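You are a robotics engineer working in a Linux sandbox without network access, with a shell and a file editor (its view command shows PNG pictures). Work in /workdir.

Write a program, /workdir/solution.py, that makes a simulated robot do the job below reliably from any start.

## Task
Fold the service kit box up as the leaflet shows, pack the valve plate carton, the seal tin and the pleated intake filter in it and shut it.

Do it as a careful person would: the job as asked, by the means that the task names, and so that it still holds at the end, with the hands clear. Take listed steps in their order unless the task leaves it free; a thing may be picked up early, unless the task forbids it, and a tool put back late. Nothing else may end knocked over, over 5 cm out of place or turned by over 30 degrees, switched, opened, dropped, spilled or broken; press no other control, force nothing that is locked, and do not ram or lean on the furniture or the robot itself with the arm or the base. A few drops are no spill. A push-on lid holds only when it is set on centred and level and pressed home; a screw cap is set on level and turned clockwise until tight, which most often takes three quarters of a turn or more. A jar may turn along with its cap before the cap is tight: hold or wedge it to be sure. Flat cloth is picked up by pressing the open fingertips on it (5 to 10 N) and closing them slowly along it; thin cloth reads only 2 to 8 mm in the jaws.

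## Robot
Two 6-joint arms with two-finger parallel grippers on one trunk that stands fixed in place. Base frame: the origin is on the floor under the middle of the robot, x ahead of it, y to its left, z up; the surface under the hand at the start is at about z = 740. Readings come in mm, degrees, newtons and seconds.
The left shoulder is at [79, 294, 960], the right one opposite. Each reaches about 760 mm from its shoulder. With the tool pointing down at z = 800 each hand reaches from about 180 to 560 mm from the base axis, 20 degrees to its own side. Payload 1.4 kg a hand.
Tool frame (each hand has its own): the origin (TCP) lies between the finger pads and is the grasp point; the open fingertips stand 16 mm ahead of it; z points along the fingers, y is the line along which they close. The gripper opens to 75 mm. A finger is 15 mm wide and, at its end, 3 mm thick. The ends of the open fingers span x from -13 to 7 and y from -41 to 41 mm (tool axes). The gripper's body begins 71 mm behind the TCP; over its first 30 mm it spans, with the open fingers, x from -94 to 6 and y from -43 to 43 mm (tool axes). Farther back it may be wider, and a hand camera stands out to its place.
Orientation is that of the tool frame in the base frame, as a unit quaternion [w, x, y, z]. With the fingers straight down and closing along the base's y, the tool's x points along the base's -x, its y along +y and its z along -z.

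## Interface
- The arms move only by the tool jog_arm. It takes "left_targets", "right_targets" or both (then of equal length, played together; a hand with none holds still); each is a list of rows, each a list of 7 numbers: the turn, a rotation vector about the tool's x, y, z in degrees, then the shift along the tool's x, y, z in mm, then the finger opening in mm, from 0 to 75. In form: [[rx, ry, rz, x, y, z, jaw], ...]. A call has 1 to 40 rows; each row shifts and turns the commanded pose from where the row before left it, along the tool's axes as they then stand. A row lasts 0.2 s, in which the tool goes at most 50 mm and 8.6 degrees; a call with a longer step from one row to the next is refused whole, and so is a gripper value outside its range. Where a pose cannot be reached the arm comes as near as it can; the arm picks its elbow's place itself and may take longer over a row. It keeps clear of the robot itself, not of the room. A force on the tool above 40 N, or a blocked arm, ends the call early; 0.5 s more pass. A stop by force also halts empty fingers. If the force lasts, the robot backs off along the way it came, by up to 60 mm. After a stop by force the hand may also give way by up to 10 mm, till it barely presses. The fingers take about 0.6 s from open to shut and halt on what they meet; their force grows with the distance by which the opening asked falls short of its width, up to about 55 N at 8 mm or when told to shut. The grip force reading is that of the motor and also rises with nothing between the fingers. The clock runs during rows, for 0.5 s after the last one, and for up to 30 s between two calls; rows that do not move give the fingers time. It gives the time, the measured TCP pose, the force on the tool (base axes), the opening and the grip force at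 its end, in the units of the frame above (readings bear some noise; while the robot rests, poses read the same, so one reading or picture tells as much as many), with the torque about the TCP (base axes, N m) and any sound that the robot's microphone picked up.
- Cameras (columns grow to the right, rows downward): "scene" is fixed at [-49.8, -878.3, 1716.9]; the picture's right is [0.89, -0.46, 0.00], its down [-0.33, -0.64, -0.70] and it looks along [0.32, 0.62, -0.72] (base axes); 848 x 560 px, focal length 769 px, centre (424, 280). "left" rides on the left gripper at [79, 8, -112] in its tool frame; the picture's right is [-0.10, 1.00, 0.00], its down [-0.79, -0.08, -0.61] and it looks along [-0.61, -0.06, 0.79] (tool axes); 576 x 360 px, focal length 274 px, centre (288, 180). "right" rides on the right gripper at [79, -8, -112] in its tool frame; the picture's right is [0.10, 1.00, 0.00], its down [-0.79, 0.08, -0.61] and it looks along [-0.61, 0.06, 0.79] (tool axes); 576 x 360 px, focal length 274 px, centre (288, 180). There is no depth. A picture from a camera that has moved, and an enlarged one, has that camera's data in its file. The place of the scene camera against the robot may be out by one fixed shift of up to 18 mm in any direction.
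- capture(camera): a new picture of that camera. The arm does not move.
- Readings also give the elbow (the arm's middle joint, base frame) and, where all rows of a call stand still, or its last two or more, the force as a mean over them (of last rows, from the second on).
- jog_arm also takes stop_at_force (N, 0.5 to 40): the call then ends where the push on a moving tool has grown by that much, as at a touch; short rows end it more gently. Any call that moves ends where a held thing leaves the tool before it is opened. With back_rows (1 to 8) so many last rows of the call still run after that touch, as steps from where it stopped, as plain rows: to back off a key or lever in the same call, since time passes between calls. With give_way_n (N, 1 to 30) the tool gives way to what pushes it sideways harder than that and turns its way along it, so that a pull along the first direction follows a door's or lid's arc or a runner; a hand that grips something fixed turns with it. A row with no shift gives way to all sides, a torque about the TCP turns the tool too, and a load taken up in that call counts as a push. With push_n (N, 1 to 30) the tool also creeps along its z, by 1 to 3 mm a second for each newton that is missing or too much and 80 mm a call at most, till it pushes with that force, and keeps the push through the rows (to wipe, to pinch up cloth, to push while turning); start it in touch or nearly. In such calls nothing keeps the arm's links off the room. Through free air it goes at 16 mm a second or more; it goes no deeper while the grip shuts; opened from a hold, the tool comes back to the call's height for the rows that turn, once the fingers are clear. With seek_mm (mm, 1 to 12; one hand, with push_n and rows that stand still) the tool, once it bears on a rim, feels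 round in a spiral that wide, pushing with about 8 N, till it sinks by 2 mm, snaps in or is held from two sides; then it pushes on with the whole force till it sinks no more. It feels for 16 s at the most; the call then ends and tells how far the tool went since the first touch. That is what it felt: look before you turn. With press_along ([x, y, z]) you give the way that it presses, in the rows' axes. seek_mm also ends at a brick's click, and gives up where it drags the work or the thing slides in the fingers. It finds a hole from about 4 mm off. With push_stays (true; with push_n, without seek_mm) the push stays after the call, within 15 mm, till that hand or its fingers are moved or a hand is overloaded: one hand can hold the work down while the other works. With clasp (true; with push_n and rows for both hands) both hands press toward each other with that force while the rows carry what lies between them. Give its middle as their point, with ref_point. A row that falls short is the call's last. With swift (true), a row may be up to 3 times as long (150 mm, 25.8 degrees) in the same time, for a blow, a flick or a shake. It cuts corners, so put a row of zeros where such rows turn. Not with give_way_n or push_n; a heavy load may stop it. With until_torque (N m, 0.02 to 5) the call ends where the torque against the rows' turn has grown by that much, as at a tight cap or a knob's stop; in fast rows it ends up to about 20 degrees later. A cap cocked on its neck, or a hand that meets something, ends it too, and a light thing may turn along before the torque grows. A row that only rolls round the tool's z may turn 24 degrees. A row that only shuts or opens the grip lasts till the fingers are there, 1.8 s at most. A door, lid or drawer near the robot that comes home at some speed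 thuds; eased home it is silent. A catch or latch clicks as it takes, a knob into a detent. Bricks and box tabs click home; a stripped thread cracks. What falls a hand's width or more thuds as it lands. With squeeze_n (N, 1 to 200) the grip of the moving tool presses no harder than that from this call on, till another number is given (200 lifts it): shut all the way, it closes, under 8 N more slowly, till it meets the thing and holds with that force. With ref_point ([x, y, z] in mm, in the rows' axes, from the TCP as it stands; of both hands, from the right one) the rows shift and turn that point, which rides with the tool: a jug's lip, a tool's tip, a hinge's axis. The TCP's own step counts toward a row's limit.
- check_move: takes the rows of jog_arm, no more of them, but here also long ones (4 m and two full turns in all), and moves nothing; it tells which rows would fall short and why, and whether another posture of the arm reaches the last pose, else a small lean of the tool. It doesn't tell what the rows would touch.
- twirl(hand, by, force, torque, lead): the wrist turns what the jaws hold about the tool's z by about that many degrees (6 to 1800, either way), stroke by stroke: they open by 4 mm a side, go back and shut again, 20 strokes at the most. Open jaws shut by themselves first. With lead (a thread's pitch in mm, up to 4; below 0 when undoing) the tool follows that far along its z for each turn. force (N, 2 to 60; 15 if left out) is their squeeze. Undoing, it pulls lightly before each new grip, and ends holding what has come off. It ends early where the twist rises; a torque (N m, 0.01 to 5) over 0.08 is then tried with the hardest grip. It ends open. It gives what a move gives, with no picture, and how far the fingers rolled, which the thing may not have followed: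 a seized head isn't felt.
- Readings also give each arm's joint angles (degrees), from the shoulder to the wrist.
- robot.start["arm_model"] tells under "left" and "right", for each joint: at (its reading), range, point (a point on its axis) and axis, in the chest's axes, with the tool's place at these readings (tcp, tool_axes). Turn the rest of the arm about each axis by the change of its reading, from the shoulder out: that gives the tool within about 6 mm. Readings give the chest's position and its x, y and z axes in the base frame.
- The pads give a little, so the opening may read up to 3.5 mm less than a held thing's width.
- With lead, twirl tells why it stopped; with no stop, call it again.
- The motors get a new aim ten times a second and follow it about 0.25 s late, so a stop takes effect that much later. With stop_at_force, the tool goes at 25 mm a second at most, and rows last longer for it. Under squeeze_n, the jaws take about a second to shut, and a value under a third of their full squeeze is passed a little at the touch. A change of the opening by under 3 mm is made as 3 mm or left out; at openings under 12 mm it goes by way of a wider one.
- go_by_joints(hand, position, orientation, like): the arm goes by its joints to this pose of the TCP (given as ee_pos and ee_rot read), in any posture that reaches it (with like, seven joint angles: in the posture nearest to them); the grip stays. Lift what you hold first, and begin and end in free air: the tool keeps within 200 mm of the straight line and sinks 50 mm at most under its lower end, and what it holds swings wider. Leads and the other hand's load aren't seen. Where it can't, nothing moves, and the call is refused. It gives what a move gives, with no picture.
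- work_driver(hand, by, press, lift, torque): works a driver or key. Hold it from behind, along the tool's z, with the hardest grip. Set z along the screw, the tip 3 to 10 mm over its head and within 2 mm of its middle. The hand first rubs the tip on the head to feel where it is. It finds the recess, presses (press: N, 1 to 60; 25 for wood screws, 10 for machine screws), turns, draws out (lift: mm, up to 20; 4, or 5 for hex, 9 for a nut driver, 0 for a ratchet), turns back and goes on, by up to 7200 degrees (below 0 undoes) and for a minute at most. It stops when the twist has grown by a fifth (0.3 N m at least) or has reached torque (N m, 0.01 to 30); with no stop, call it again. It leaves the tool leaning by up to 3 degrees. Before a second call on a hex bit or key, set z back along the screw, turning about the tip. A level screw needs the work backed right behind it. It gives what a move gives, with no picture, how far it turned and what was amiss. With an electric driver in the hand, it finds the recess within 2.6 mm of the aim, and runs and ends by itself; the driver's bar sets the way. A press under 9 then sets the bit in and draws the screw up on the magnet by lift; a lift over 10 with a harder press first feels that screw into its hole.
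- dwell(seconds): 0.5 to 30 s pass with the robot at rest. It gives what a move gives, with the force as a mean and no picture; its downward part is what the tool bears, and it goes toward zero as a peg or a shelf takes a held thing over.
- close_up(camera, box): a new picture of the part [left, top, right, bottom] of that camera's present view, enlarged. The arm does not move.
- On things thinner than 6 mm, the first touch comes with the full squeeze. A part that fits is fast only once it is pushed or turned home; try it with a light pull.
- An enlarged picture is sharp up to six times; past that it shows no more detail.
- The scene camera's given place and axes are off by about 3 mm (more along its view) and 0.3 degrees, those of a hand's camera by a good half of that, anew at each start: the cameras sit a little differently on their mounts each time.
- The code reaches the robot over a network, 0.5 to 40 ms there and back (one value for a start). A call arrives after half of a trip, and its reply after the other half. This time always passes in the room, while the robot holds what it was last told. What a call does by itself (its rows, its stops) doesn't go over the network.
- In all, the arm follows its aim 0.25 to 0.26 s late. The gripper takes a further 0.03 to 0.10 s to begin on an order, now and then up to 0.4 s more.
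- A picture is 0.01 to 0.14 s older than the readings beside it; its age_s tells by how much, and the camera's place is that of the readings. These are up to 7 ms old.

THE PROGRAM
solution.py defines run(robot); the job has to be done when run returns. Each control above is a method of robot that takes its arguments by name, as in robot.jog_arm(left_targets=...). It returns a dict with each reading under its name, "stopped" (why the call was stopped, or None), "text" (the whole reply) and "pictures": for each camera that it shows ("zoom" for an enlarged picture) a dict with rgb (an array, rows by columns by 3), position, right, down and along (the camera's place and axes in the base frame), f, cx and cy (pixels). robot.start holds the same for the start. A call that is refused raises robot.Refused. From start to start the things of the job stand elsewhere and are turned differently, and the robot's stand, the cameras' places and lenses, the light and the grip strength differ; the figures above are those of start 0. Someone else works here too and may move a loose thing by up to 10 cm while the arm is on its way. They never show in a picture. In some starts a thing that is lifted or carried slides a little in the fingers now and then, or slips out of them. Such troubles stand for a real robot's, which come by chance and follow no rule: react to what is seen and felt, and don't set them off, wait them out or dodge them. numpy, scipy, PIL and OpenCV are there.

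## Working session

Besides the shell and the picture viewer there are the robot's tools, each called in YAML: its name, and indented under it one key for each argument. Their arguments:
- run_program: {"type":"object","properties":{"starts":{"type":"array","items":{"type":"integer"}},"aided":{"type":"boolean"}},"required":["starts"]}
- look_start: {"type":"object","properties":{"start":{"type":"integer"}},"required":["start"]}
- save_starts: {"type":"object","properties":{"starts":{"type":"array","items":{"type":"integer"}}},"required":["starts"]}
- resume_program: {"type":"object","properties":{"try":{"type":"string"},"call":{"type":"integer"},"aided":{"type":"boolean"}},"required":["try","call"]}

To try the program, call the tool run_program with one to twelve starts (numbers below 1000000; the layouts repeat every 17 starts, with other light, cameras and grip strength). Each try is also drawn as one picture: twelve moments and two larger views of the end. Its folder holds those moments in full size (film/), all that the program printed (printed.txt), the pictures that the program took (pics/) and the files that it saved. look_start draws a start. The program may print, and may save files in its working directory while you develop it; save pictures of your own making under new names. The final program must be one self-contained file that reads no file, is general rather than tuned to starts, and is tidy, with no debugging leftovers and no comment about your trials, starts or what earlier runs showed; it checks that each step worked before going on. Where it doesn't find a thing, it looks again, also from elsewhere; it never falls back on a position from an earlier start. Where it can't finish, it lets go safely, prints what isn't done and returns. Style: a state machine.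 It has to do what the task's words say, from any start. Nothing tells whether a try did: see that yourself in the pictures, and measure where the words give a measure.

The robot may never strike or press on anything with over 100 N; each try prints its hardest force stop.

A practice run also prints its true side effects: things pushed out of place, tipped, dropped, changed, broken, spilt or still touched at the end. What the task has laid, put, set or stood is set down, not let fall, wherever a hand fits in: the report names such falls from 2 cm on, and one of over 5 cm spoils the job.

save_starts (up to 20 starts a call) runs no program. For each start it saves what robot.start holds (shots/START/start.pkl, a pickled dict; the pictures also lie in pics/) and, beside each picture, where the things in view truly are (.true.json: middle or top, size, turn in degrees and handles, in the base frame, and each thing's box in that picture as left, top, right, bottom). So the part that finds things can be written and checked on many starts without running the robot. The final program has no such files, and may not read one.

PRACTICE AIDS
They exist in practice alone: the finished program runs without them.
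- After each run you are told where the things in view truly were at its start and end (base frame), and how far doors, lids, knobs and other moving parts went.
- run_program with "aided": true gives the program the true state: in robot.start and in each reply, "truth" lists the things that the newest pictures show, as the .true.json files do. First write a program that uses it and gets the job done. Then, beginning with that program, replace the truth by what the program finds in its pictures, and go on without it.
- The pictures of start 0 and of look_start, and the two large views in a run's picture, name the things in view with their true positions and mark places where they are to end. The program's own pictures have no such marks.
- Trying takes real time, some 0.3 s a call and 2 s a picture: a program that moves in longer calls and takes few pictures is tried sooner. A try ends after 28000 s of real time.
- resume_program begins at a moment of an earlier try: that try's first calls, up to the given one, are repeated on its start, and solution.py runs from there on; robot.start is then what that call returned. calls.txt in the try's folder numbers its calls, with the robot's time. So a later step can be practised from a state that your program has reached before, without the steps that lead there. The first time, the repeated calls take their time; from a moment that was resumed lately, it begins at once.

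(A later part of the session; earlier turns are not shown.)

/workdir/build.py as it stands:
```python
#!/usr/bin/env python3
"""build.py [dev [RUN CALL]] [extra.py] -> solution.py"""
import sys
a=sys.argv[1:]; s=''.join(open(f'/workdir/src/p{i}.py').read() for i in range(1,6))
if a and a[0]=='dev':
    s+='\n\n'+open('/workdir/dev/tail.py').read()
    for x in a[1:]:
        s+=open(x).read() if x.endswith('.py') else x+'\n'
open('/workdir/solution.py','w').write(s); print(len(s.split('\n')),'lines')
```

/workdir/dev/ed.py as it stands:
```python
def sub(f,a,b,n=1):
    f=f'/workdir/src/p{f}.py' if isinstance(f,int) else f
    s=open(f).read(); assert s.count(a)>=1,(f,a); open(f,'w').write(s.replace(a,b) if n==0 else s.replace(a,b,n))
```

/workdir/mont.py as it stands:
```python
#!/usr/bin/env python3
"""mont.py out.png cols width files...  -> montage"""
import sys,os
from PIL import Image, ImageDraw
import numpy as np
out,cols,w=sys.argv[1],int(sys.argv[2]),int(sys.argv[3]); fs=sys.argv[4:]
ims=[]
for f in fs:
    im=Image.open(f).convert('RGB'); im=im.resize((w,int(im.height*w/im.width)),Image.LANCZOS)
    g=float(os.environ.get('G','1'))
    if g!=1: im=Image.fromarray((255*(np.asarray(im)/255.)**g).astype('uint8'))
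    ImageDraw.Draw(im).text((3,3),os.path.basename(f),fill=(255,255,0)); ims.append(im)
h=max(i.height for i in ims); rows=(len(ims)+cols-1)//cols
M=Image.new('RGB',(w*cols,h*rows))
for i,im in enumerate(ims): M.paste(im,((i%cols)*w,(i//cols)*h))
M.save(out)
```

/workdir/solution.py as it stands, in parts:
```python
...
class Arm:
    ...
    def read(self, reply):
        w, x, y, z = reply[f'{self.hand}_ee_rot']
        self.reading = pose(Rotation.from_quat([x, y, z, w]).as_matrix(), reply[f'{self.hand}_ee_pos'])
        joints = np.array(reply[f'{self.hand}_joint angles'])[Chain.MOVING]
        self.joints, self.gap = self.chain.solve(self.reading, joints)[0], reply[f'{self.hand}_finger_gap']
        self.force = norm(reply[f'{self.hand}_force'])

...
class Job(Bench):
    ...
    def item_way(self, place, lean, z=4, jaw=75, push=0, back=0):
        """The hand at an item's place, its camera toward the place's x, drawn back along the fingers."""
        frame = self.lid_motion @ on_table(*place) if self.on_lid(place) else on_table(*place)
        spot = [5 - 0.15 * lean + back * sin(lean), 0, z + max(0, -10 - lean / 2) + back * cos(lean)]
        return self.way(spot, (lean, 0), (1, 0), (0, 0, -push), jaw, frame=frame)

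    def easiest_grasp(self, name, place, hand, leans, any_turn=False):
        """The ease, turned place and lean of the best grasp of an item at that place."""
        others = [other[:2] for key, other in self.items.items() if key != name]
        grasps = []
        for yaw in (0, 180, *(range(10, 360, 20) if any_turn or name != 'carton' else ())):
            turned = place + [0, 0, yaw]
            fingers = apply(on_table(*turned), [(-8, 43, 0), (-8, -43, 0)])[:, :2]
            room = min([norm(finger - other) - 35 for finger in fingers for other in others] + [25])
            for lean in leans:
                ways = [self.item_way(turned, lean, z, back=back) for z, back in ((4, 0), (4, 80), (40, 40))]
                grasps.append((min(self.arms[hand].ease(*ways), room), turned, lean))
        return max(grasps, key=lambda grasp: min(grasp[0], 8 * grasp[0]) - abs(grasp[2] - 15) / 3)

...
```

```bash
cd /workdir; python mont.py /tmp/c.png 2 576 runs/118_start132/pics/119_left.png runs/118_start132/pics/121_left.png; cat dev/lt.py | head -40; cat dev/lv.py | head -30
```

```text
# offline test of failed looks: lt.py RUN_START [offset] [calls]
import sys,pickle,glob,time,json,os,re
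exec(''.join(open(f'/workdir/src/p{i}.py').read() for i in (1,2,3)))
from PIL import Image
d='/workdir/runs/'+sys.argv[1]; off=int(sys.argv[2]) if len(sys.argv)>2 else 0
L=pickle.load(open(d+'/looks.pkl','rb')); S=pickle.loads(next(iter(pickle.load(open(d+'/snaps.pkl','rb')).values())))
fails={(int(m[1]),{'l':'left','r':'right'}[m[2]]) for m in re.finditer(r'look (\d+) (\w) FAILED (?!0/0)',open(d+'/log.txt').read())}
if len(sys.argv)>3: fails={k for k in L if str(k[0]) in sys.argv[3].split(',')}
def load(n,h):
    A=L[n,h]['arm']; pos=(A['reading']@A['mount'])[:3,3]; c=[]
    for f in sorted(glob.glob(f'{d}/pics/*_{h}.json')):
        if 'true' in f: continue
        j=json.load(open(f)); k=int(os.path.basename(f).split('_')[0])
        if norm(np.array(j['position'])-pos)<1.2 and k>=n*0.9: c.append((k,f,j))
    if not c: return
    k,f,j=min(c,key=lambda x:abs(x[0]-n*1.15)); j['rgb']=np.array(Image.open(f[:-4]+'png').convert('RGB')); return j
for n,h in sorted(fails)[:14]:
    data=load(n,h)
    if data is None: continue
    e=copy.deepcopy(L[n,h]); a=Arm.__new__(Arm); vars(a).update(e['arm']); a.chain=Chain.__new__(Chain); vars(a.chain).update(S['chains'][h])
    b=Belief({h:a}); vars(b).update(e['belief']); p=Picture(h,data); t0=time.time(); ok=b.update(p); r,w=p.agreement(*b.view(p,b.state))
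    print(n,h[0],ok,f'{r.sum()}/{w.sum()}',*[f'{k}={v:.0f}({e["true"][k]:.0f})' for k,v in b.angles.items() if abs(v-e['true'].get(k,v))>6],f'{time.time()-t0:.1f}s')
# draw looks: lv.py RUN_START calls
import sys
run,calls=sys.argv[1:3]; sys.argv=['',run,'0','-1']
exec(open('/workdir/dev/lt.py').read())
ims=[]
for n,h in sorted(k for k in L if str(k[0]) in calls.split(',')):
    data=load(n,h)
    e=copy.deepcopy(L[n,h]); a=Arm.__new__(Arm); vars(a).update(e['arm']); a.chain=Chain.__new__(Chain); vars(a.chain).update(S['chains'][h])
    b=Belief({h:a}); vars(b).update(e['belief']); p=Picture(h,data); ok=b.update(p); v=b.view(p,b.state)
    panels,_,pix,nor=p.outline(*v); off,found=p.edges_near(pix,nor,4); right=found&(abs(off)<2)
    wrong=~right&((sample(p.mat,pix-3*nor)>0.6)|(sample(p.card,pix+3*nor)>0.6))
    im=cv2.resize(data['rgb'],None,fx=1.6,fy=1.6)
    for q,r,w in zip(pix,right,wrong): cv2.circle(im,tuple((q*1.6).astype(int)),2,(0,255,0) if r else (255,0,0) if w else (0,0,255),-1)
    cv2.putText(im,f'{n} {ok}',(5,20),0,0.6,(255,255,0),2); ims.append(im)
if len(ims)%2: ims.append(ims[0]*0)
Image.fromarray(np.vstack([np.hstack(ims[i:i+2]) for i in range(0,len(ims),2)])).save('/tmp/m.png')
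```

View /tmp/c.png

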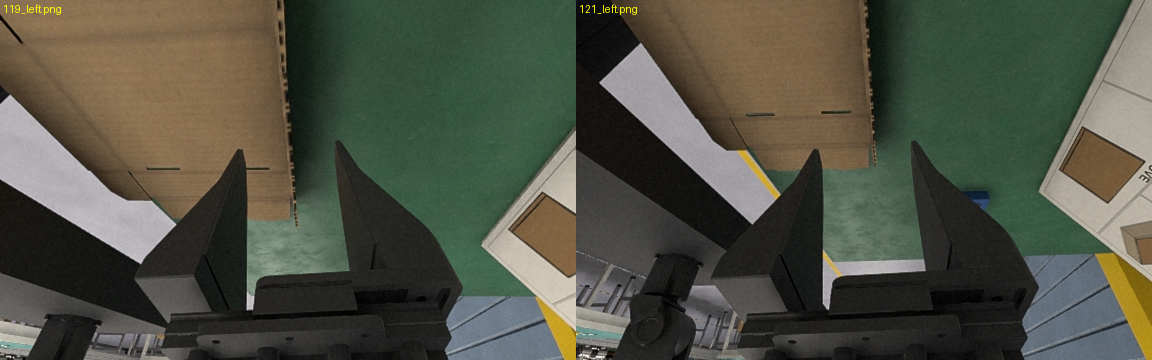

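```bash
cd /workdir; python dev/lv.py 118_start132 98,100; sed -n '/^class Picture/,/^def true_mount/p' src/p2.py
```

```text
class Picture:
    """A hand camera's picture, taken with open jaws and sorted by colour."""

    # the open gripper as the left camera sees it
    GRIPPER = np.array([(214, 151), (97, 270), (155, 359), (449, 359), (507, 278), (468, 226),
                        (360, 139), (358, 160), (373, 268), (300, 274), (290, 305), (224, 310),
                        (222, 175)])
    # the outline of one open finger's end in the tool frame
    FINGER = np.array([(-12.5, 37.5, 8.5), (-4, 37.5, 16.8), (5.6, 37.5, 15.6), (5.5, 40.5, 16.1),
                       (5.5, 45, -8.8)])
    SHIFTS = np.dstack(np.meshgrid(*[np.arange(-12, 12.1, 0.25)] * 2)).reshape(-1, 2)

    def __init__(self, hand, data):
        self.hand, self.focal = hand, data['f']
        self.centre = np.array([data['cx'], data['cy']]) - 0.5
        self.read = pose_from_axes([data[k] for k in ('right', 'down', 'along')], data['position'])
        self.camera = self.read
        self.shape = data['rgb'].shape[:2]
        gripper = self.GRIPPER if hand == 'left' else self.GRIPPER * [-1, 1] + [575, 0]
        hidden = cv2.fillPoly(np.zeros(self.shape, 'u1'), [gripper.astype('i4')], 1)
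        self.open = (1 - cv2.dilate(hidden, np.ones((19, 19)))).astype('f4')

        rgb = cv2.GaussianBlur(data['rgb'].astype('f4'), (0, 0), 0.8)
        grey = rgb[320:350, 220:360].mean((0, 1))  # the gripper's body gives the white balance
        r, g, b = (rgb * (grey.mean() / grey).astype('f4')).transpose(2, 0, 1)
        total = r + g + b + 15
        self.light, self.green = g, g - r
        self.mat = ramp((g - r) / total, 0.02, 0.09) * ramp((g - b) / total, -0.01, 0.02)
        self.card = ramp((r - g) / total, 0.02, 0.045) * ramp((r - b) / total, 0.06, 0.1)
        self.amber = ramp((g - b) / total, 0.08, 0.13) * (r > g)
        dark = ramp(total / (3 * grey.mean() + 15), 1.7, 1.4) * ramp(abs(g - r) / total, 0.05, 0.03)
        self.cues = {'carton': ramp((b - r) / total, 0.18, 0.26) * ramp((b - g) / total, 0.04, 0.1),
                     'tin': ramp((r - g) / total, 0.11, 0.17) * ramp((g - b) / total, 0.07, 0.04),
                     'filter': dark * self.open}

    def project(self, points):
        """Pixels of points in the camera's frame."""
        return points[..., :2] / np.maximum(points[..., 2:], 5) * self.focal + self.centre

    def finger_match(self, corners, side):
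        """For each shift, how well a finger's outline (camera frame) lies on a dark to light edge."""
        points, directions = along_outline(self.project(corners), 1.5)
        normals = side * directions[:, 1::-1] * [1, -1]
        pixels = points[:, :2] + self.SHIFTS[:, None]
        step = sample(self.light, pixels + normals) - sample(self.light, pixels - normals)
        return np.clip(step, -20, 20).mean(1)

    def on_plane(self, pixel, z):
        ray = self.camera[:3, :3] @ [*((pixel - self.centre) / self.focal), 1]
        return (self.camera[:3, 3] + ray * (z - self.camera[2, 3]) / min(ray[2], -1e-3))[:2]

    def from_above(self, image, grid):
        """An image's values at the grid's points on the table."""
        return sample(image, self.project(apply(inverse(self.camera), grid)))

    def paint(self, mask, points, hull=False):
        """Fill a polygon that is given in the camera's frame, as far as it is before the lens."""
        if points[:, 2].min() < 20:
            kept = []
            for a, b in zip(points, np.roll(points, -1, 0)):
                if a[2] >= 20:
                    kept.append(a)
                if (a[2] >= 20) != (b[2] >= 20):
                    kept.append(a + (b - a) * (20 - a[2]) / (b[2] - a[2]))
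            points = np.array(kept)
        if len(points):
            pixels = np.round(self.project(points) * 16).astype('i4')
            cv2.fillPoly(mask, [cv2.convexHull(pixels) if hull else pixels], 255, shift=4)
        return mask

    def silhouette(self, view, angles, names=PANELS):
        """The mask of these panels; view takes the box's frame to the camera's."""
        frames, mask = panel_frames(angles), np.zeros(self.shape, 'u1')
        for name in names:
            for z in (0, CARD / 2, CARD):
                self.paint(mask, apply(view @ frames[name], at_height(PANELS[name][3], z)))
        return mask

    def outline(self, view, angles):
        """Points on the box's silhouette: their panels, places on them, pixels and normals."""
        frames, mask, found = panel_frames(angles), self.silhouette(view, angles), []
        for index, (name, (points, directions)) in enumerate(EDGES.items()):
            frame = view @ frames[name]
            low, high, ahead = (self.project(apply(frame, points + step))
                                for step in (0, [0, 0, CARD], directions))
            across = (ahead - low)[:, ::-1] * [1, -1]
            across /= np.linalg.norm(across, axis=1, keepdims=True) + 1e-9
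            for normals in (across, -across):
                upper = ((high - low) * normals).sum(1, keepdims=True) > 0
                pixels = np.where(upper, high, low)
                inside, near, far = (sample(mask, pixels + k * normals) for k in (-1.5, 2, 4))
                keep = (inside > 128) & (near < 60) & (far < 60) & (apply(frame, points)[:, 2] > 20)
                keep &= ((pixels > 4) & (pixels < np.array(self.shape[::-1]) - 5)).all(1)
                places = points + upper * [0, 0, CARD]
                found.append((np.full(keep.sum(), index), places[keep], pixels[keep], normals[keep]))
        return [np.concatenate(column) for column in zip(*found)]

    def edges_near(self, pixels, normals, reach):
        """How far along each normal the card gives way to the mat, and where it does at all."""
        steps = np.arange(-reach - 7, reach + 5.0)
        line = pixels[:, None] + steps[:, None] * normals[:, None]
        mat, card = (np.c_[np.zeros(len(line)), np.cumsum(sample(image, line), 1)]
                     for image in (self.mat, self.card))
        i = np.arange(7, len(steps) - 3)
        score = (mat[:, i + 4] - 2 * mat[:, i] + mat[:, i - 4]) / 4
        score *= ramp(card[:, i] - card[:, i - 7], 0, 2.5)
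        best = (score - 0.25 * abs(steps[i] - 0.5) / reach).argmax(1)
        fine = steps[i][best, None] - 0.5 + np.arange(-3, 3.1, 0.5)
        green = sample(self.green, pixels[:, None] + fine[..., None] * normals[:, None])
        weight = np.maximum(np.diff(green, axis=1), 0) ** 2 + 1e-9
        offsets = (weight * (fine[:, 1:] - 0.25)).sum(1) / weight.sum(1)
        return offsets, score[np.arange(len(line)), best] > 0.5

    def agreement(self, view, angles):
        """For each panel, how many outline points the picture bears out and how many it refutes."""
        panels, _, pixels, normals = self.outline(view, angles)
        right = wrong = np.zeros(0, bool)
        if len(panels):
            offsets, found = self.edges_near(pixels, normals, 4)
            right = found & (abs(offsets) < 2)
            wrong = ~right & ((sample(self.mat, pixels - 3 * normals) > 0.6)
                              | (sample(self.card, pixels + 3 * normals) > 0.6))
        return [np.bincount(panels[which], minlength=len(PANELS)) for which in (right, wrong)]

    def best_angles(self, view, angles, doubt):
        """The angles in doubt, near the expected ones, that cover most card and least mat."""
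        own = carried_by(next(iter(doubt)))
        others = self.silhouette(view, angles, [name for name in PANELS if name not in own])
        gain = (self.card - self.mat) * (cv2.dilate(others, np.ones((5, 5))) == 0)
        step = (3, 6, 15)[len(doubt) - 1]
        tried = itertools.product(*[range(low, high + 1, step) for low, high in doubt.values()])
        tried = np.array([[angles[name] for name in doubt], *tried], float)
        masks = (self.silhouette(view, {**angles, **dict(zip(doubt, row))}, own) for row in tried)
        scores = np.array([cv2.mean(gain, mask)[0] * cv2.countNonZero(mask) for mask in masks])
        fitting = tried[scores > scores.max() - max(40, 0.04 * abs(scores.max()))]
        return dict(zip(doubt, min(fitting, key=lambda row: norm(row - tried[0]))))

    def box_guesses(self, around, angles, shift, swing):
        """The best few places (x, y, yaw) for the box within shift and swing of a place."""
        cell, half = 5, 68
        steps = np.arange(-half - shift // cell, half + shift // cell + 1) * cell
        grid = np.dstack([*np.meshgrid(around[0] + steps, around[1] + steps),
                          np.full((len(steps),) * 2, TABLE)])
        evidence = self.from_above(self.card - self.mat, grid)
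        eye, frames, guesses = self.camera[:3, 3], panel_frames(angles), []
        for yaw in around[2] + np.arange(-swing, swing + 1, 4):
            shadow = np.zeros((2 * half + 1,) * 2, 'f4')
            for name, panel in PANELS.items():
                points = apply(on_table(*around[:2], yaw) @ frames[name], at_height(panel[3], 1))
                stretch = (eye[2] - TABLE) / np.maximum(eye[2] - points[:, 2:], 30)
                cast = (eye + (points - eye) * stretch)[:, :2] - around[:2]
                cv2.fillPoly(shadow, [np.round(cast / cell + half).astype('i4')], 1)
            _, score, _, best = cv2.minMaxLoc(cv2.matchTemplate(evidence, shadow, cv2.TM_CCORR))
            guesses.append((score, *(around[:2] + steps[half + np.array(best)]), yaw))
        chosen = []
        for _, *place in sorted(guesses, reverse=True):
            if len(chosen) < 4 and all(abs(wrap(place[2] - other[2])) > 12 for other in chosen):
                chosen.append(np.array(place))
        return chosen

    def item_mask(self, name, place, grow=0, whole=True):
        """An item's silhouette at (x, y, yaw), or that of its top."""
        outline, height, _ = ITEMS[name]
        outline = np.array(outline) * (1 + grow / norm(outline[0]))
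        points = np.vstack([at_height(outline, z) for z in (height * (not whole), height)])
        points = apply(inverse(self.camera) @ on_table(*place), points)
        return self.paint(np.zeros(self.shape, 'u1'), points, hull=True) > 0

    def past_stand(self):
        """The mask of what the robot's stand does not hide."""
        mask, (back, front) = np.zeros(self.shape, 'u1'), STAND
        for x, z in ((front[0], back[2]), (back[0], front[2])):
            face = (x, back[1], z), (x, front[1], z), front, front * [1, -1, 1]
            self.paint(mask, apply(inverse(self.camera), face))
        return cv2.dilate(mask, np.ones((9, 9))) == 0

    def blobs(self, name, cue):
        """Where on the table there are patches of an item's colour of about the right size."""
        patches = cv2.morphologyEx((cue > 0.5).astype('u1'), cv2.MORPH_CLOSE, np.ones((5, 5)))
        _, _, stats, middles = cv2.connectedComponentsWithStats(patches)
        for area, middle in zip(stats[1:, cv2.CC_STAT_AREA], middles[1:]):
            spot = self.on_plane(middle, TABLE + ITEMS[name][1])
            if area > 20 and 130 < spot[0] < 720 and abs(spot[1]) < 660:
                if 0.05 < area / (self.item_mask(name, [*spot, 0]).sum() + 1) < 1.8:
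                    yield spot

    def sightings(self, name):
        """The places (x, y, yaw) where an item shows, each with its size in pixels."""
        free, found = self.past_stand(), []
        cue, shown = self.cues[name] * free, self.open * free
        ground = np.minimum(self.mat + self.card * (1 - cue), 1)
        thing = (1 - 2 * ground) * shown
        # the wall of the tin mirrors the mat, and that of the filter is the colour of card
        whole = name == 'carton'
        moves = np.array([*itertools.product((0, -1, 1), (0, -1, 1), [0]), (0, 0, whole), (0, 0, -whole)])

        def score(place):
            return thing[self.item_mask(name, place, whole=whole)].sum()

        def fitted(place):
            for step in (18 * whole, 8, 8, 8, 8, 4, 4, 4, 2, 2, 2, 1, 1, 1):
                place = max(place + step * moves, key=score)
            return place

        for spot in self.blobs(name, cue):
            place = max((fitted([*spot, yaw]) for yaw in range(0, 180, 45 if whole else 180)), key=score)
            inside = self.item_mask(name, place, whole=whole)
            ring = self.item_mask(name, place, 12) & ~self.item_mask(name, place, 4)
            middle = self.project(apply(inverse(self.camera) @ on_table(*place), [0, 0, 10]))
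            size, margin = inside.sum(), min(*middle, *(self.shape[::-1] - middle))
            if not size or margin < 0.3 * math.sqrt(size) or self.open[inside].mean() < 0.75:
                continue
            alone = (ground * shown - cue / 2)[ring].sum() / (shown[ring].sum() + 1)
            # a dark patch is the filter if its pleats show, or if from close by it is plainly a disc
            fits = (name != 'filter' or self.amber[self.item_mask(name, place)].mean() > 0.02
                    or size > 1500 and min(alone - 0.3, cue[inside].mean(), thing[inside].mean()) > 0.6)
            if fits and alone > 0.6 and thing[inside].mean() > 0.25 and cue[inside].mean() > 0.06:
                found.append((place, size))
        return sorted(found, key=lambda sighting: -sighting[1])


def true_mount(mount, pictures):
```

View /tmp/m.png

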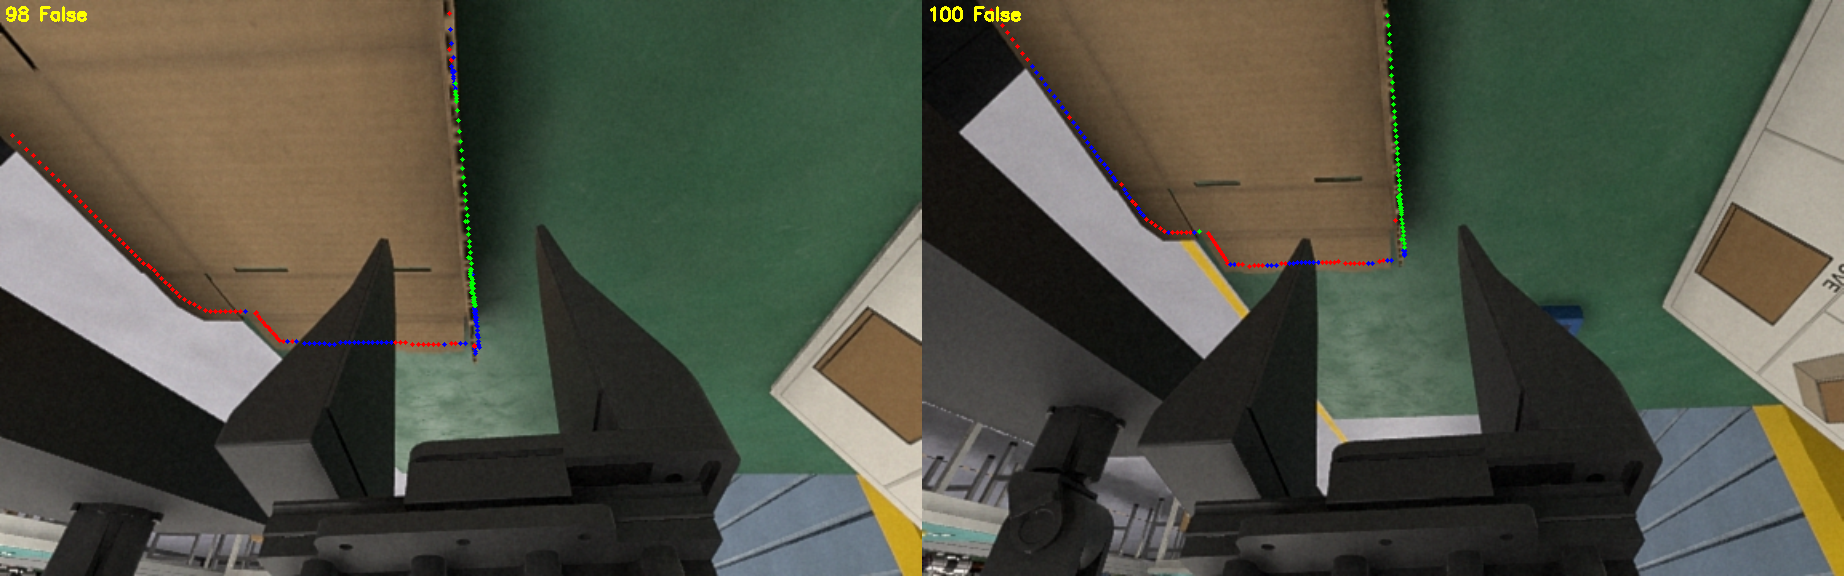

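```bash
cd /workdir; grep -h TROUBLE runs/1[01][0-9]_*/log.txt runs/09[5-9]_*/log.txt 2>/dev/null | sed -E 's/TROUBLE [0-9]+ //; s/row [0-9]+/row N/g' | cut -c1-90 | sort | uniq -c | sort -rn | head -30; grep -l "slipped out" runs/*/log.txt; grep -h -B1 -A1 "held thing left" runs/118_*/log.txt | cut -c1-160 | head -20
```

```text
     17 stopped in row N (left hand): the arm was blocked; the commanded pose is now the measured 
     13 left hand out of reach, approached as far as the arm can: row N (row N: the arm would meet
      8 the tin is not where it was
      8 the double wall does not shut
      7 there is no free place for the carton
      5 the left hand cannot reach [471.  49. 782.]
      5 stopped in row N (right hand): the held thing left the tool; the commanded pose is now the
      5 stopped in row N (left hand): the held thing left the tool; the commanded pose is now the 
      4 the left hand cannot reach [451. -42. 914.]
      4 the filter is not where it was
      4 stopped in row N (right hand): the force on the tool passed its limit at 40 N (the reading
      3 there is no free place for the filter
      2 the right hand cannot reach [ 606. -237.  835.]
      2 the inner wall does not go down
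      2 the carton is not where it was
      2 the box is not to be seen
      2 stopped in row N (left hand): the force on the tool passed its limit at 40 N (the readings
      1 the right hand does not get to the box
      1 the right hand cannot reach [ 611. -279.  835.]
      1 the right hand cannot reach [ 610. -242.  835.]
      1 the right hand cannot reach [ 606. -243.  835.]
      1 the right hand cannot reach [ 603. -249.  835.]
      1 the left hand cannot reach [464.  53. 748.]
      1 the left hand cannot reach [436. -56. 896.]
      1 the left hand cannot reach [428. -54. 920.]
      1 the flap has caught on the double wall
      1 the box has moved
      1 stopped in row N (right hand): the arm was blocked (forearm on something outside); the com
      1 right hand out of reach, approached as far as the arm can: row N (row N: the arm can't tak
      1 left hand out of reach, approached as far as the arm can: row N (row N: the arm can't take
 287 roll:1749 r[-8,-58,4] e[0,3,-3] f[0,0,-9] g28 | front=89 top=97
  TEXT 288 stopped in row 2 (right hand): the held thing left the tool
 289 pinch:1760 r[-7,-60,6] e[1,3,-3] g27 | top=90 inner=67
--
 295 roll:1749 r[-9,-59,4] e[-1,2,-3] f[0,0,-9] g28 | inner=59
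  TEXT 296 stopped in row 2 (right hand): the held thing left the tool
 297 pinch:1760 r[-8,-60,6] e[0,3,-3] g27 | top=91 inner=67
--
 304 roll:1748 l[7,-41,16] e[-1,3,-11] f[0,0,-8] g33 | top=89 inner=62
  TEXT 305 stopped in row 7 (left hand): the held thing left the tool
 306 roll:1749 l[8,-62,6] e[0,-1,-1] f[0,0,-9] g28 | inner=74 side+=90 side-=90
--
 268 roll:1748 l[7,-41,16] e[-1,3,-11] f[0,0,-8] g33 | top=97 inner=52
  TEXT 269 stopped in row 7 (left hand): the held thing left the tool
 270 roll:1749 l[6,-60,5] e[-2,1,-2] f[0,0,-9] g27 | top=94 inner=66
```

```bash
cd /workdir; cat src/p1.py | sed -n 1,234p
```

```text
"""Fold the service kit box, pack the carton, the tin and the filter in it and shut it.

Lengths are in mm, angles in degrees and forces in N. The box's frame lies on the table under the
middle of its bottom, with +y toward the lid and -y toward the front wall.
"""
import collections
import contextlib
import copy
import itertools
import math
import re

import cv2
import numpy as np
from scipy.spatial.distance import cdist
from scipy.spatial.transform import Rotation

HANDS = ('left', 'right')
TABLE = 740.0
TIP = np.array([0, 0, 16.0])  # the fingertips' middle in the tool frame
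STAND = np.array([(0, -436, 801), (158, 436, 871)])  # two corners of the robot's stand, over the table


class Trouble(Exception):
    """A step did not go as planned."""


def require(ok, why):
    if not ok:
        raise Trouble(why)


# ---------------------------------------------------------------- geometry

def sin(angle):
    return math.sin(math.radians(angle))


def cos(angle):
    return math.cos(math.radians(angle))


def slope(rise, run):
    return math.degrees(math.atan2(rise, run))


def wrap(angle):
    return (angle + 180) % 360 - 180


def norm(v):
    return float(np.linalg.norm(v))


def unit(v):
    return np.asarray(v, float) / norm(v)


def turn(rotvec):
    return Rotation.from_rotvec(np.radians(rotvec)).as_matrix()


def turn_between(a, b):
    """The rotation vector from pose a to pose b, in a's axes."""
    return np.degrees(Rotation.from_matrix(a[:3, :3].T @ b[:3, :3]).as_rotvec())


def pose(rotation, position):
    result = np.eye(4)
    result[:3, :3], result[:3, 3] = rotation, position
    return result


def pose_from_axes(axes, position):
    return pose(Rotation.from_matrix(np.column_stack(axes)).as_matrix(), position)


def translation(*step):
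    return pose(np.eye(3), step)


def on_table(x, y, yaw):
    return pose(turn([0, 0, yaw]), [x, y, TABLE])


def place_of(frame):
    return np.array([*frame[:2, 3], slope(frame[1, 0], frame[0, 0])])


def about(point, rotvec):
    rotation = turn(rotvec)
    return pose(rotation, point - rotation @ np.asarray(point, float))


def inverse(frame):
    return pose(frame[:3, :3].T, -frame[:3, :3].T @ frame[:3, 3])


def apply(frame, points):
    return np.asarray(points, float) @ frame[:3, :3].T + frame[:3, 3]


def blend(a, b, t):
    return pose(a[:3, :3] @ turn(t * turn_between(a, b)), a[:3, 3] + t * (b[:3, 3] - a[:3, 3]))


def at_height(outline, z):
    return np.c_[outline, np.full(len(outline), z)]


class Chain:
    """One arm's kinematics, by its six moving joints."""

    MOVING = [0, 1, 3, 4, 5, 6]

    def __init__(self, start, hand):
        model, chest = start['arm_model'][hand], np.array(start['chest position'])
        self.zero = np.array(model['at'])[self.MOVING]
        self.points = np.array(model['point'])[self.MOVING] + chest
        self.axes = np.array([unit(model['axis'][i]) for i in self.MOVING])
        self.low, self.high = np.array(model['range'])[self.MOVING].T
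        self.tool = pose_from_axes(model['tool_axes'], model['tcp'] + chest)

    def links(self, joints):
        """The tool's pose, its Jacobian (shift, then turn, per radian) and where the joints are."""
        turns = turn(self.axes * (joints - self.zero)[:, None])
        link, points, axes = np.eye(4), [], []
        for point, axis, rotation in zip(self.points, self.axes, turns):
            points.append(apply(link, point))
            axes.append(link[:3, :3] @ axis)
            link = link @ pose(rotation, point - rotation @ point)
        tool = link @ self.tool
        return tool, np.c_[np.cross(axes, tool[:3, 3] - points), axes].T, points

    def forward(self, joints):
        return self.links(joints)[0]

    def solve(self, goal, joints, offset=0):
        """The joints, from these on, that come nearest to the goal, and by how much they miss."""
        for _ in range(40):
            tool, jacobian, _ = self.links(joints + offset)
            swing = tool[:3, :3] @ np.radians(turn_between(tool, goal))
            error = np.r_[goal[:3, 3] - tool[:3, 3], 200 * swing]
            if norm(error) < 0.05:
                break
            jacobian[3:] *= 200
            normal = jacobian.T @ jacobian + 100 * np.eye(6)
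            step = np.degrees(np.linalg.solve(normal, jacobian.T @ error))
            joints = np.clip(joints + step * min(1, 20 / abs(step).max()), self.low, self.high)
        return joints, norm(error)


# ---------------------------------------------------------------- the blank and the items

def both_halves(right):
    return right + mirrored(right)


def mirrored(outline):
    return [(-x, y) for x, y in outline[::-1]]


CARD = 3.0
SIDE = [(86.5, -68.2), (135, -68.2), (135, 68.2), (86.5, 68.2)]
FRONT_EAR = [(90, -68.2), (90, -127), (123.3, -127), (133.2, -107.2), (133.2, -68.2)]
BACK_EAR = [(90, 68.2), (133.2, 68.2), (133.2, 105), (123.3, 124.8), (90, 124.8)]
WING = [(82, 127), (91, 128.7), (98.5, 134), (106.5, 143), (114.5, 155), (122.3, 171),
        (122.3, 232.3), (82, 248)]
INNER = [(30, -172), (32, -175), (63, -175), (65, -172), (81, -172), (84.3, -126.6)]

# name: the panel that it hangs on, a point on its crease, the crease's axis, its flat outline
PANELS = {
    'base': (None, (0, 0), (1, 0), both_halves([(86.5, -71.6), (86.5, 71.6)])),
    'front': ('base', (0, -71.6), (-1, 0), both_halves([(87.8, -119.6), (87.8, -71.6)])),
    'top': ('front', (0, -119.6), (-1, 0), both_halves([(84.5, -126.6), (84.5, -119.6)])),
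    'inner': ('top', (0, -126.6), (-1, 0), both_halves(INNER)),
    'back': ('base', (0, 71.6), (1, 0), both_halves([(87, 71.6), (87, 120.5)])),
    'lid': ('back', (0, 119.7), (1, 0), both_halves([(83, 119.7), (83, 254.5)])),
    'flap': ('lid', (0, 252.4), (1, 0), both_halves([(78, 252.4), (65.6, 294.2)])),
    'side+': ('base', (86.5, 0), (0, -1), SIDE),
    'side-': ('base', (-86.5, 0), (0, 1), mirrored(SIDE)),
    'front ear+': ('side+', (111, -68.2), (-1, 0), FRONT_EAR),
    'front ear-': ('side-', (-111, -68.2), (-1, 0), mirrored(FRONT_EAR)),
    'back ear+': ('side+', (111, 68.2), (1, 0), BACK_EAR),
    'back ear-': ('side-', (-111, 68.2), (1, 0), mirrored(BACK_EAR)),
    'wing+': ('lid', (82, 186), (0, -1), WING),
    'wing-': ('lid', (-82, 186), (0, 1), mirrored(WING)),
}
CREASES = list(PANELS)[1:]


def signed(name, sign):
    return name + ('+' if sign > 0 else '-')


def disc(radius):
    return [(radius * cos(a), radius * sin(a)) for a in range(0, 360, 15)]


# name: outline from above, height, width between the fingers
ITEMS = {
    'carton': ([(46, 29), (-46, 29), (-46, -29), (46, -29)], 18, 58),
    'tin': (disc(26.5), 20, 53),
    'filter': (disc(23), 22, 46),
}


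def panel_frames(angles):
    """Where each panel's flat outline goes in the box's frame at these crease angles."""
    frames = {'base': np.eye(4)}
    for name in CREASES:
        parent, point, axis, _ = PANELS[name]
        bend = np.array([*axis, 0.0]) * angles.get(name, 0)
        frames[name] = frames[parent] @ about([*point, CARD / 2], bend)
    return frames


def carried_by(name):
    """A panel and all that hang on it."""
    return [name] + [m for child in CREASES if PANELS[child][0] == name for m in carried_by(child)]


def along_outline(outline, spacing):
    """Evenly spaced points along an outline, and its direction at each."""
    corners, points, directions = at_height(outline, 0), [], []
    for a, b in zip(corners, corners[1:]):
        count = int(norm(b - a) / spacing)
        points += [a + (b - a) * (i + 0.5) / count for i in range(count)]
        directions += [unit(b - a)] * count
    return np.array(points), np.array(directions)


EDGES = {name: along_outline(panel[3] + panel[3][:1], 4) for name, panel in PANELS.items()}
MOVES_WITH = np.array([[name in carried_by(crease) for crease in CREASES] for name in PANELS])
```

```bash
cd /workdir; for f in $(grep -l "TROUBLE.*held thing left" runs/*/log.txt); do echo $f; grep -B2 "TROUBLE.*held thing left" $f | grep -v "^--" | grep -v TROUBLE | grep -v TEXT | cut -c1-170 | head -3; done 2>/dev/null | tail -50
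```

```text
runs/095_start10/log.txt
 18 set_down:1273 r[8,373,24] e[0,0,0] g32 | carton=275,-497,749,0
 352 pinch:1644 l[8,-68,5] e[0,0,0] g9 |
 455 pinch:1644 l[10,-66,3] e[0,0,0] g9 | box=383,-33,742,176
runs/098_start3/log.txt
 568 pack:1372 l[-38,-305,47] e[0,0,0] g16 | filter=434,321,751,0
runs/102_start36/log.txt
 18 set_down:1359 r[129,386,74] e[0,0,0] g40 | carton=328,-384,749,0
runs/108_start47/log.txt
 19 set_down:1360 l[174,401,66] e[0,0,0] g31 | tin=533,267,750,0
runs/108_start48/log.txt
 450 pick:1349 r[-105,500,67] e[0,0,0] g39 | carton=516,-520,749,0
runs/108_start53/log.txt
 474 pack:1403 r[29,341,149] e[0,0,0] g30 | carton=324,-388,749,0
runs/112_start126/log.txt
 510 pick:1368 r[75,376,66] e[0,0,0] g35 | carton=330,-402,749,0
runs/112_start127/log.txt
 490 pick:1368 l[71,-360,63] e[0,0,0] g25 | tin=376,336,750,0
```

```bash
cd /workdir; python build.py; awk 'length>108{print FILENAME": "FNR": "length}' solution.py; python - <<'EOF'
import ast,re,collections
s=open('/workdir/solution.py').read(); t=ast.parse(s)
names=[n.name for n in ast.walk(t) if isinstance(n,(ast.FunctionDef,ast.ClassDef))]
for n in ast.walk(t):
    if isinstance(n,ast.Assign):
        for x in ast.walk(n.targets[0]):
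            if isinstance(x,ast.Name) and x.id.isupper(): names.append(x.id)
            if isinstance(x,ast.Attribute): names.append(x.attr)
for n in sorted(set(names)):
    if len(re.findall(r'\b'+n+r'\b',s))<2: print('unused',n)
for f in ast.walk(t):
    if isinstance(f,ast.FunctionDef):
        st={x.id for x in ast.walk(f) if isinstance(x,ast.Name) and isinstance(x.ctx,ast.Store)}|{a.arg for a in f.args.args}
        ld={x.id for x in ast.walk(f) if isinstance(x,ast.Name) and isinstance(x.ctx,ast.Load)}
        u=st-ld-{'_','self'}
        if u: print(f.name,u)
EOF
grep -n "#" solution.py | grep -v "# ----" | cut -c1-170 | sed -E 's/^([0-9]+):.*#/\1 #/' | head -70; sed -n '/^def true_mount/,/^class Belief/p' solution.py
```

```text
1912 lines
solution.py: 1326: 109
20 # the fingertips' middle in the tool frame
21 # two corners of the robot's stand, over the table
171 # name: the panel that it hangs on, a point on its crease, the crease's axis, its flat outline
200 # name: outline from above, height, width between the fingers
251 # the open gripper as the left camera sees it
255 # the outline of one open finger's end in the tool frame
271 # the gripper's body gives the white balance
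440 # the wall of the tin mirrors the mat, and that of the filter is the colour of card
461 # a dark patch is the filter if its pleats show, or if from close by it is plainly a disc
496 # by the first crease of a chain: the limits of angles that may be far off
702 # N m per radian
703 # mm per N that the readings run ahead of a loaded fingertip
704 # the hand as balls (x, y, z, radius) that have to keep off the robot's stand
713 # after a stop, the robot's command is known only roughly
716 # which way each joint moved last
806 # pushes are kept to this reading, well short of the one that stops a call
811 # how many have been heard
964 # back away, or no later move could begin
981 # Where shut fingers hold the card down. The hand leans to its own side and tilts toward the robot,
982 # and its camera rolls from the robot's side toward its own.
989 # where a hand surveys from: x, y to its own side, lean, how far it looks to its own side
999 # packed ones in the box's frame
1000 # sets down what a hand has lifted
1001 # where the mat has been seen
1002 # 'parked', or how that hand holds the card down
1003 # the sign of the box's x that faces the robot
1004 # the hands on the side of the front wall and of the lid
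1195 # the room that folding takes, in the box's frame
1197 # x toward the robot
1198 # of a hand that takes an item, toward its camera
1199 # those that fit into the box
1200 # a panel under this angle leaves no room for a fingertip
1201 # kind: where along its crease; the hand's lean, tilts over and beside it, and opening;
1202 # how far to bend it, and what is enough at rest
1209 # by the arguments of the step that failed
1369 # out from under the stand
1555 # the longer a crease is held, the less it springs back
1607 # the wrist may not reach round to the ear as it stands
1764 # a single wall has been pinched, and so straightened
1844 # it shows again if the lid has sprung open
1864 # a hand that sags bends the lid farther
def true_mount(mount, pictures):
    """Correct the camera's place on the hand by where its pictures show the fingertips."""
    equations, shifts = [], []
    for side in (1, -1):
        corners = apply(inverse(mount), Picture.FINGER * [1, side, 1])
        match = sum(picture.finger_match(corners, side) for picture in pictures)
        x, y, z = corners.mean(0)
        equations += list(np.array([[1, 0, -x / z], [0, 1, -y / z]]) * pictures[0].focal / z)
        shifts += list(Picture.SHIFTS[match.argmax()])
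    return mount @ translation(*-np.linalg.lstsq(equations, shifts, rcond=None)[0])


class Belief:
```

```bash
cd /workdir; cat > /tmp/e.py <<'EOF'
exec(open('dev/ed.py').read())
sub(5,"""                ways = [self.item_way(turned, lean, z, back=back) for z, back in ((4, 0), (4, 80), (40, 40))]
""","""                ways = [self.item_way(turned, lean, z, back=up) for z, up in ((4, 0), (4, 80), (40, 40))]
""")
EOF
python /tmp/e.py; python build.py; awk 'length>108{print FILENAME": "FNR": "length}' solution.py; cp -r src bak/src_119; cp solution.py bak/solution_119.py; tail -5 solution.py
```

```text
1912 lines
        require(tucked, 'the flap has caught on the double wall')


def run(robot):
    Job(robot).run()
```

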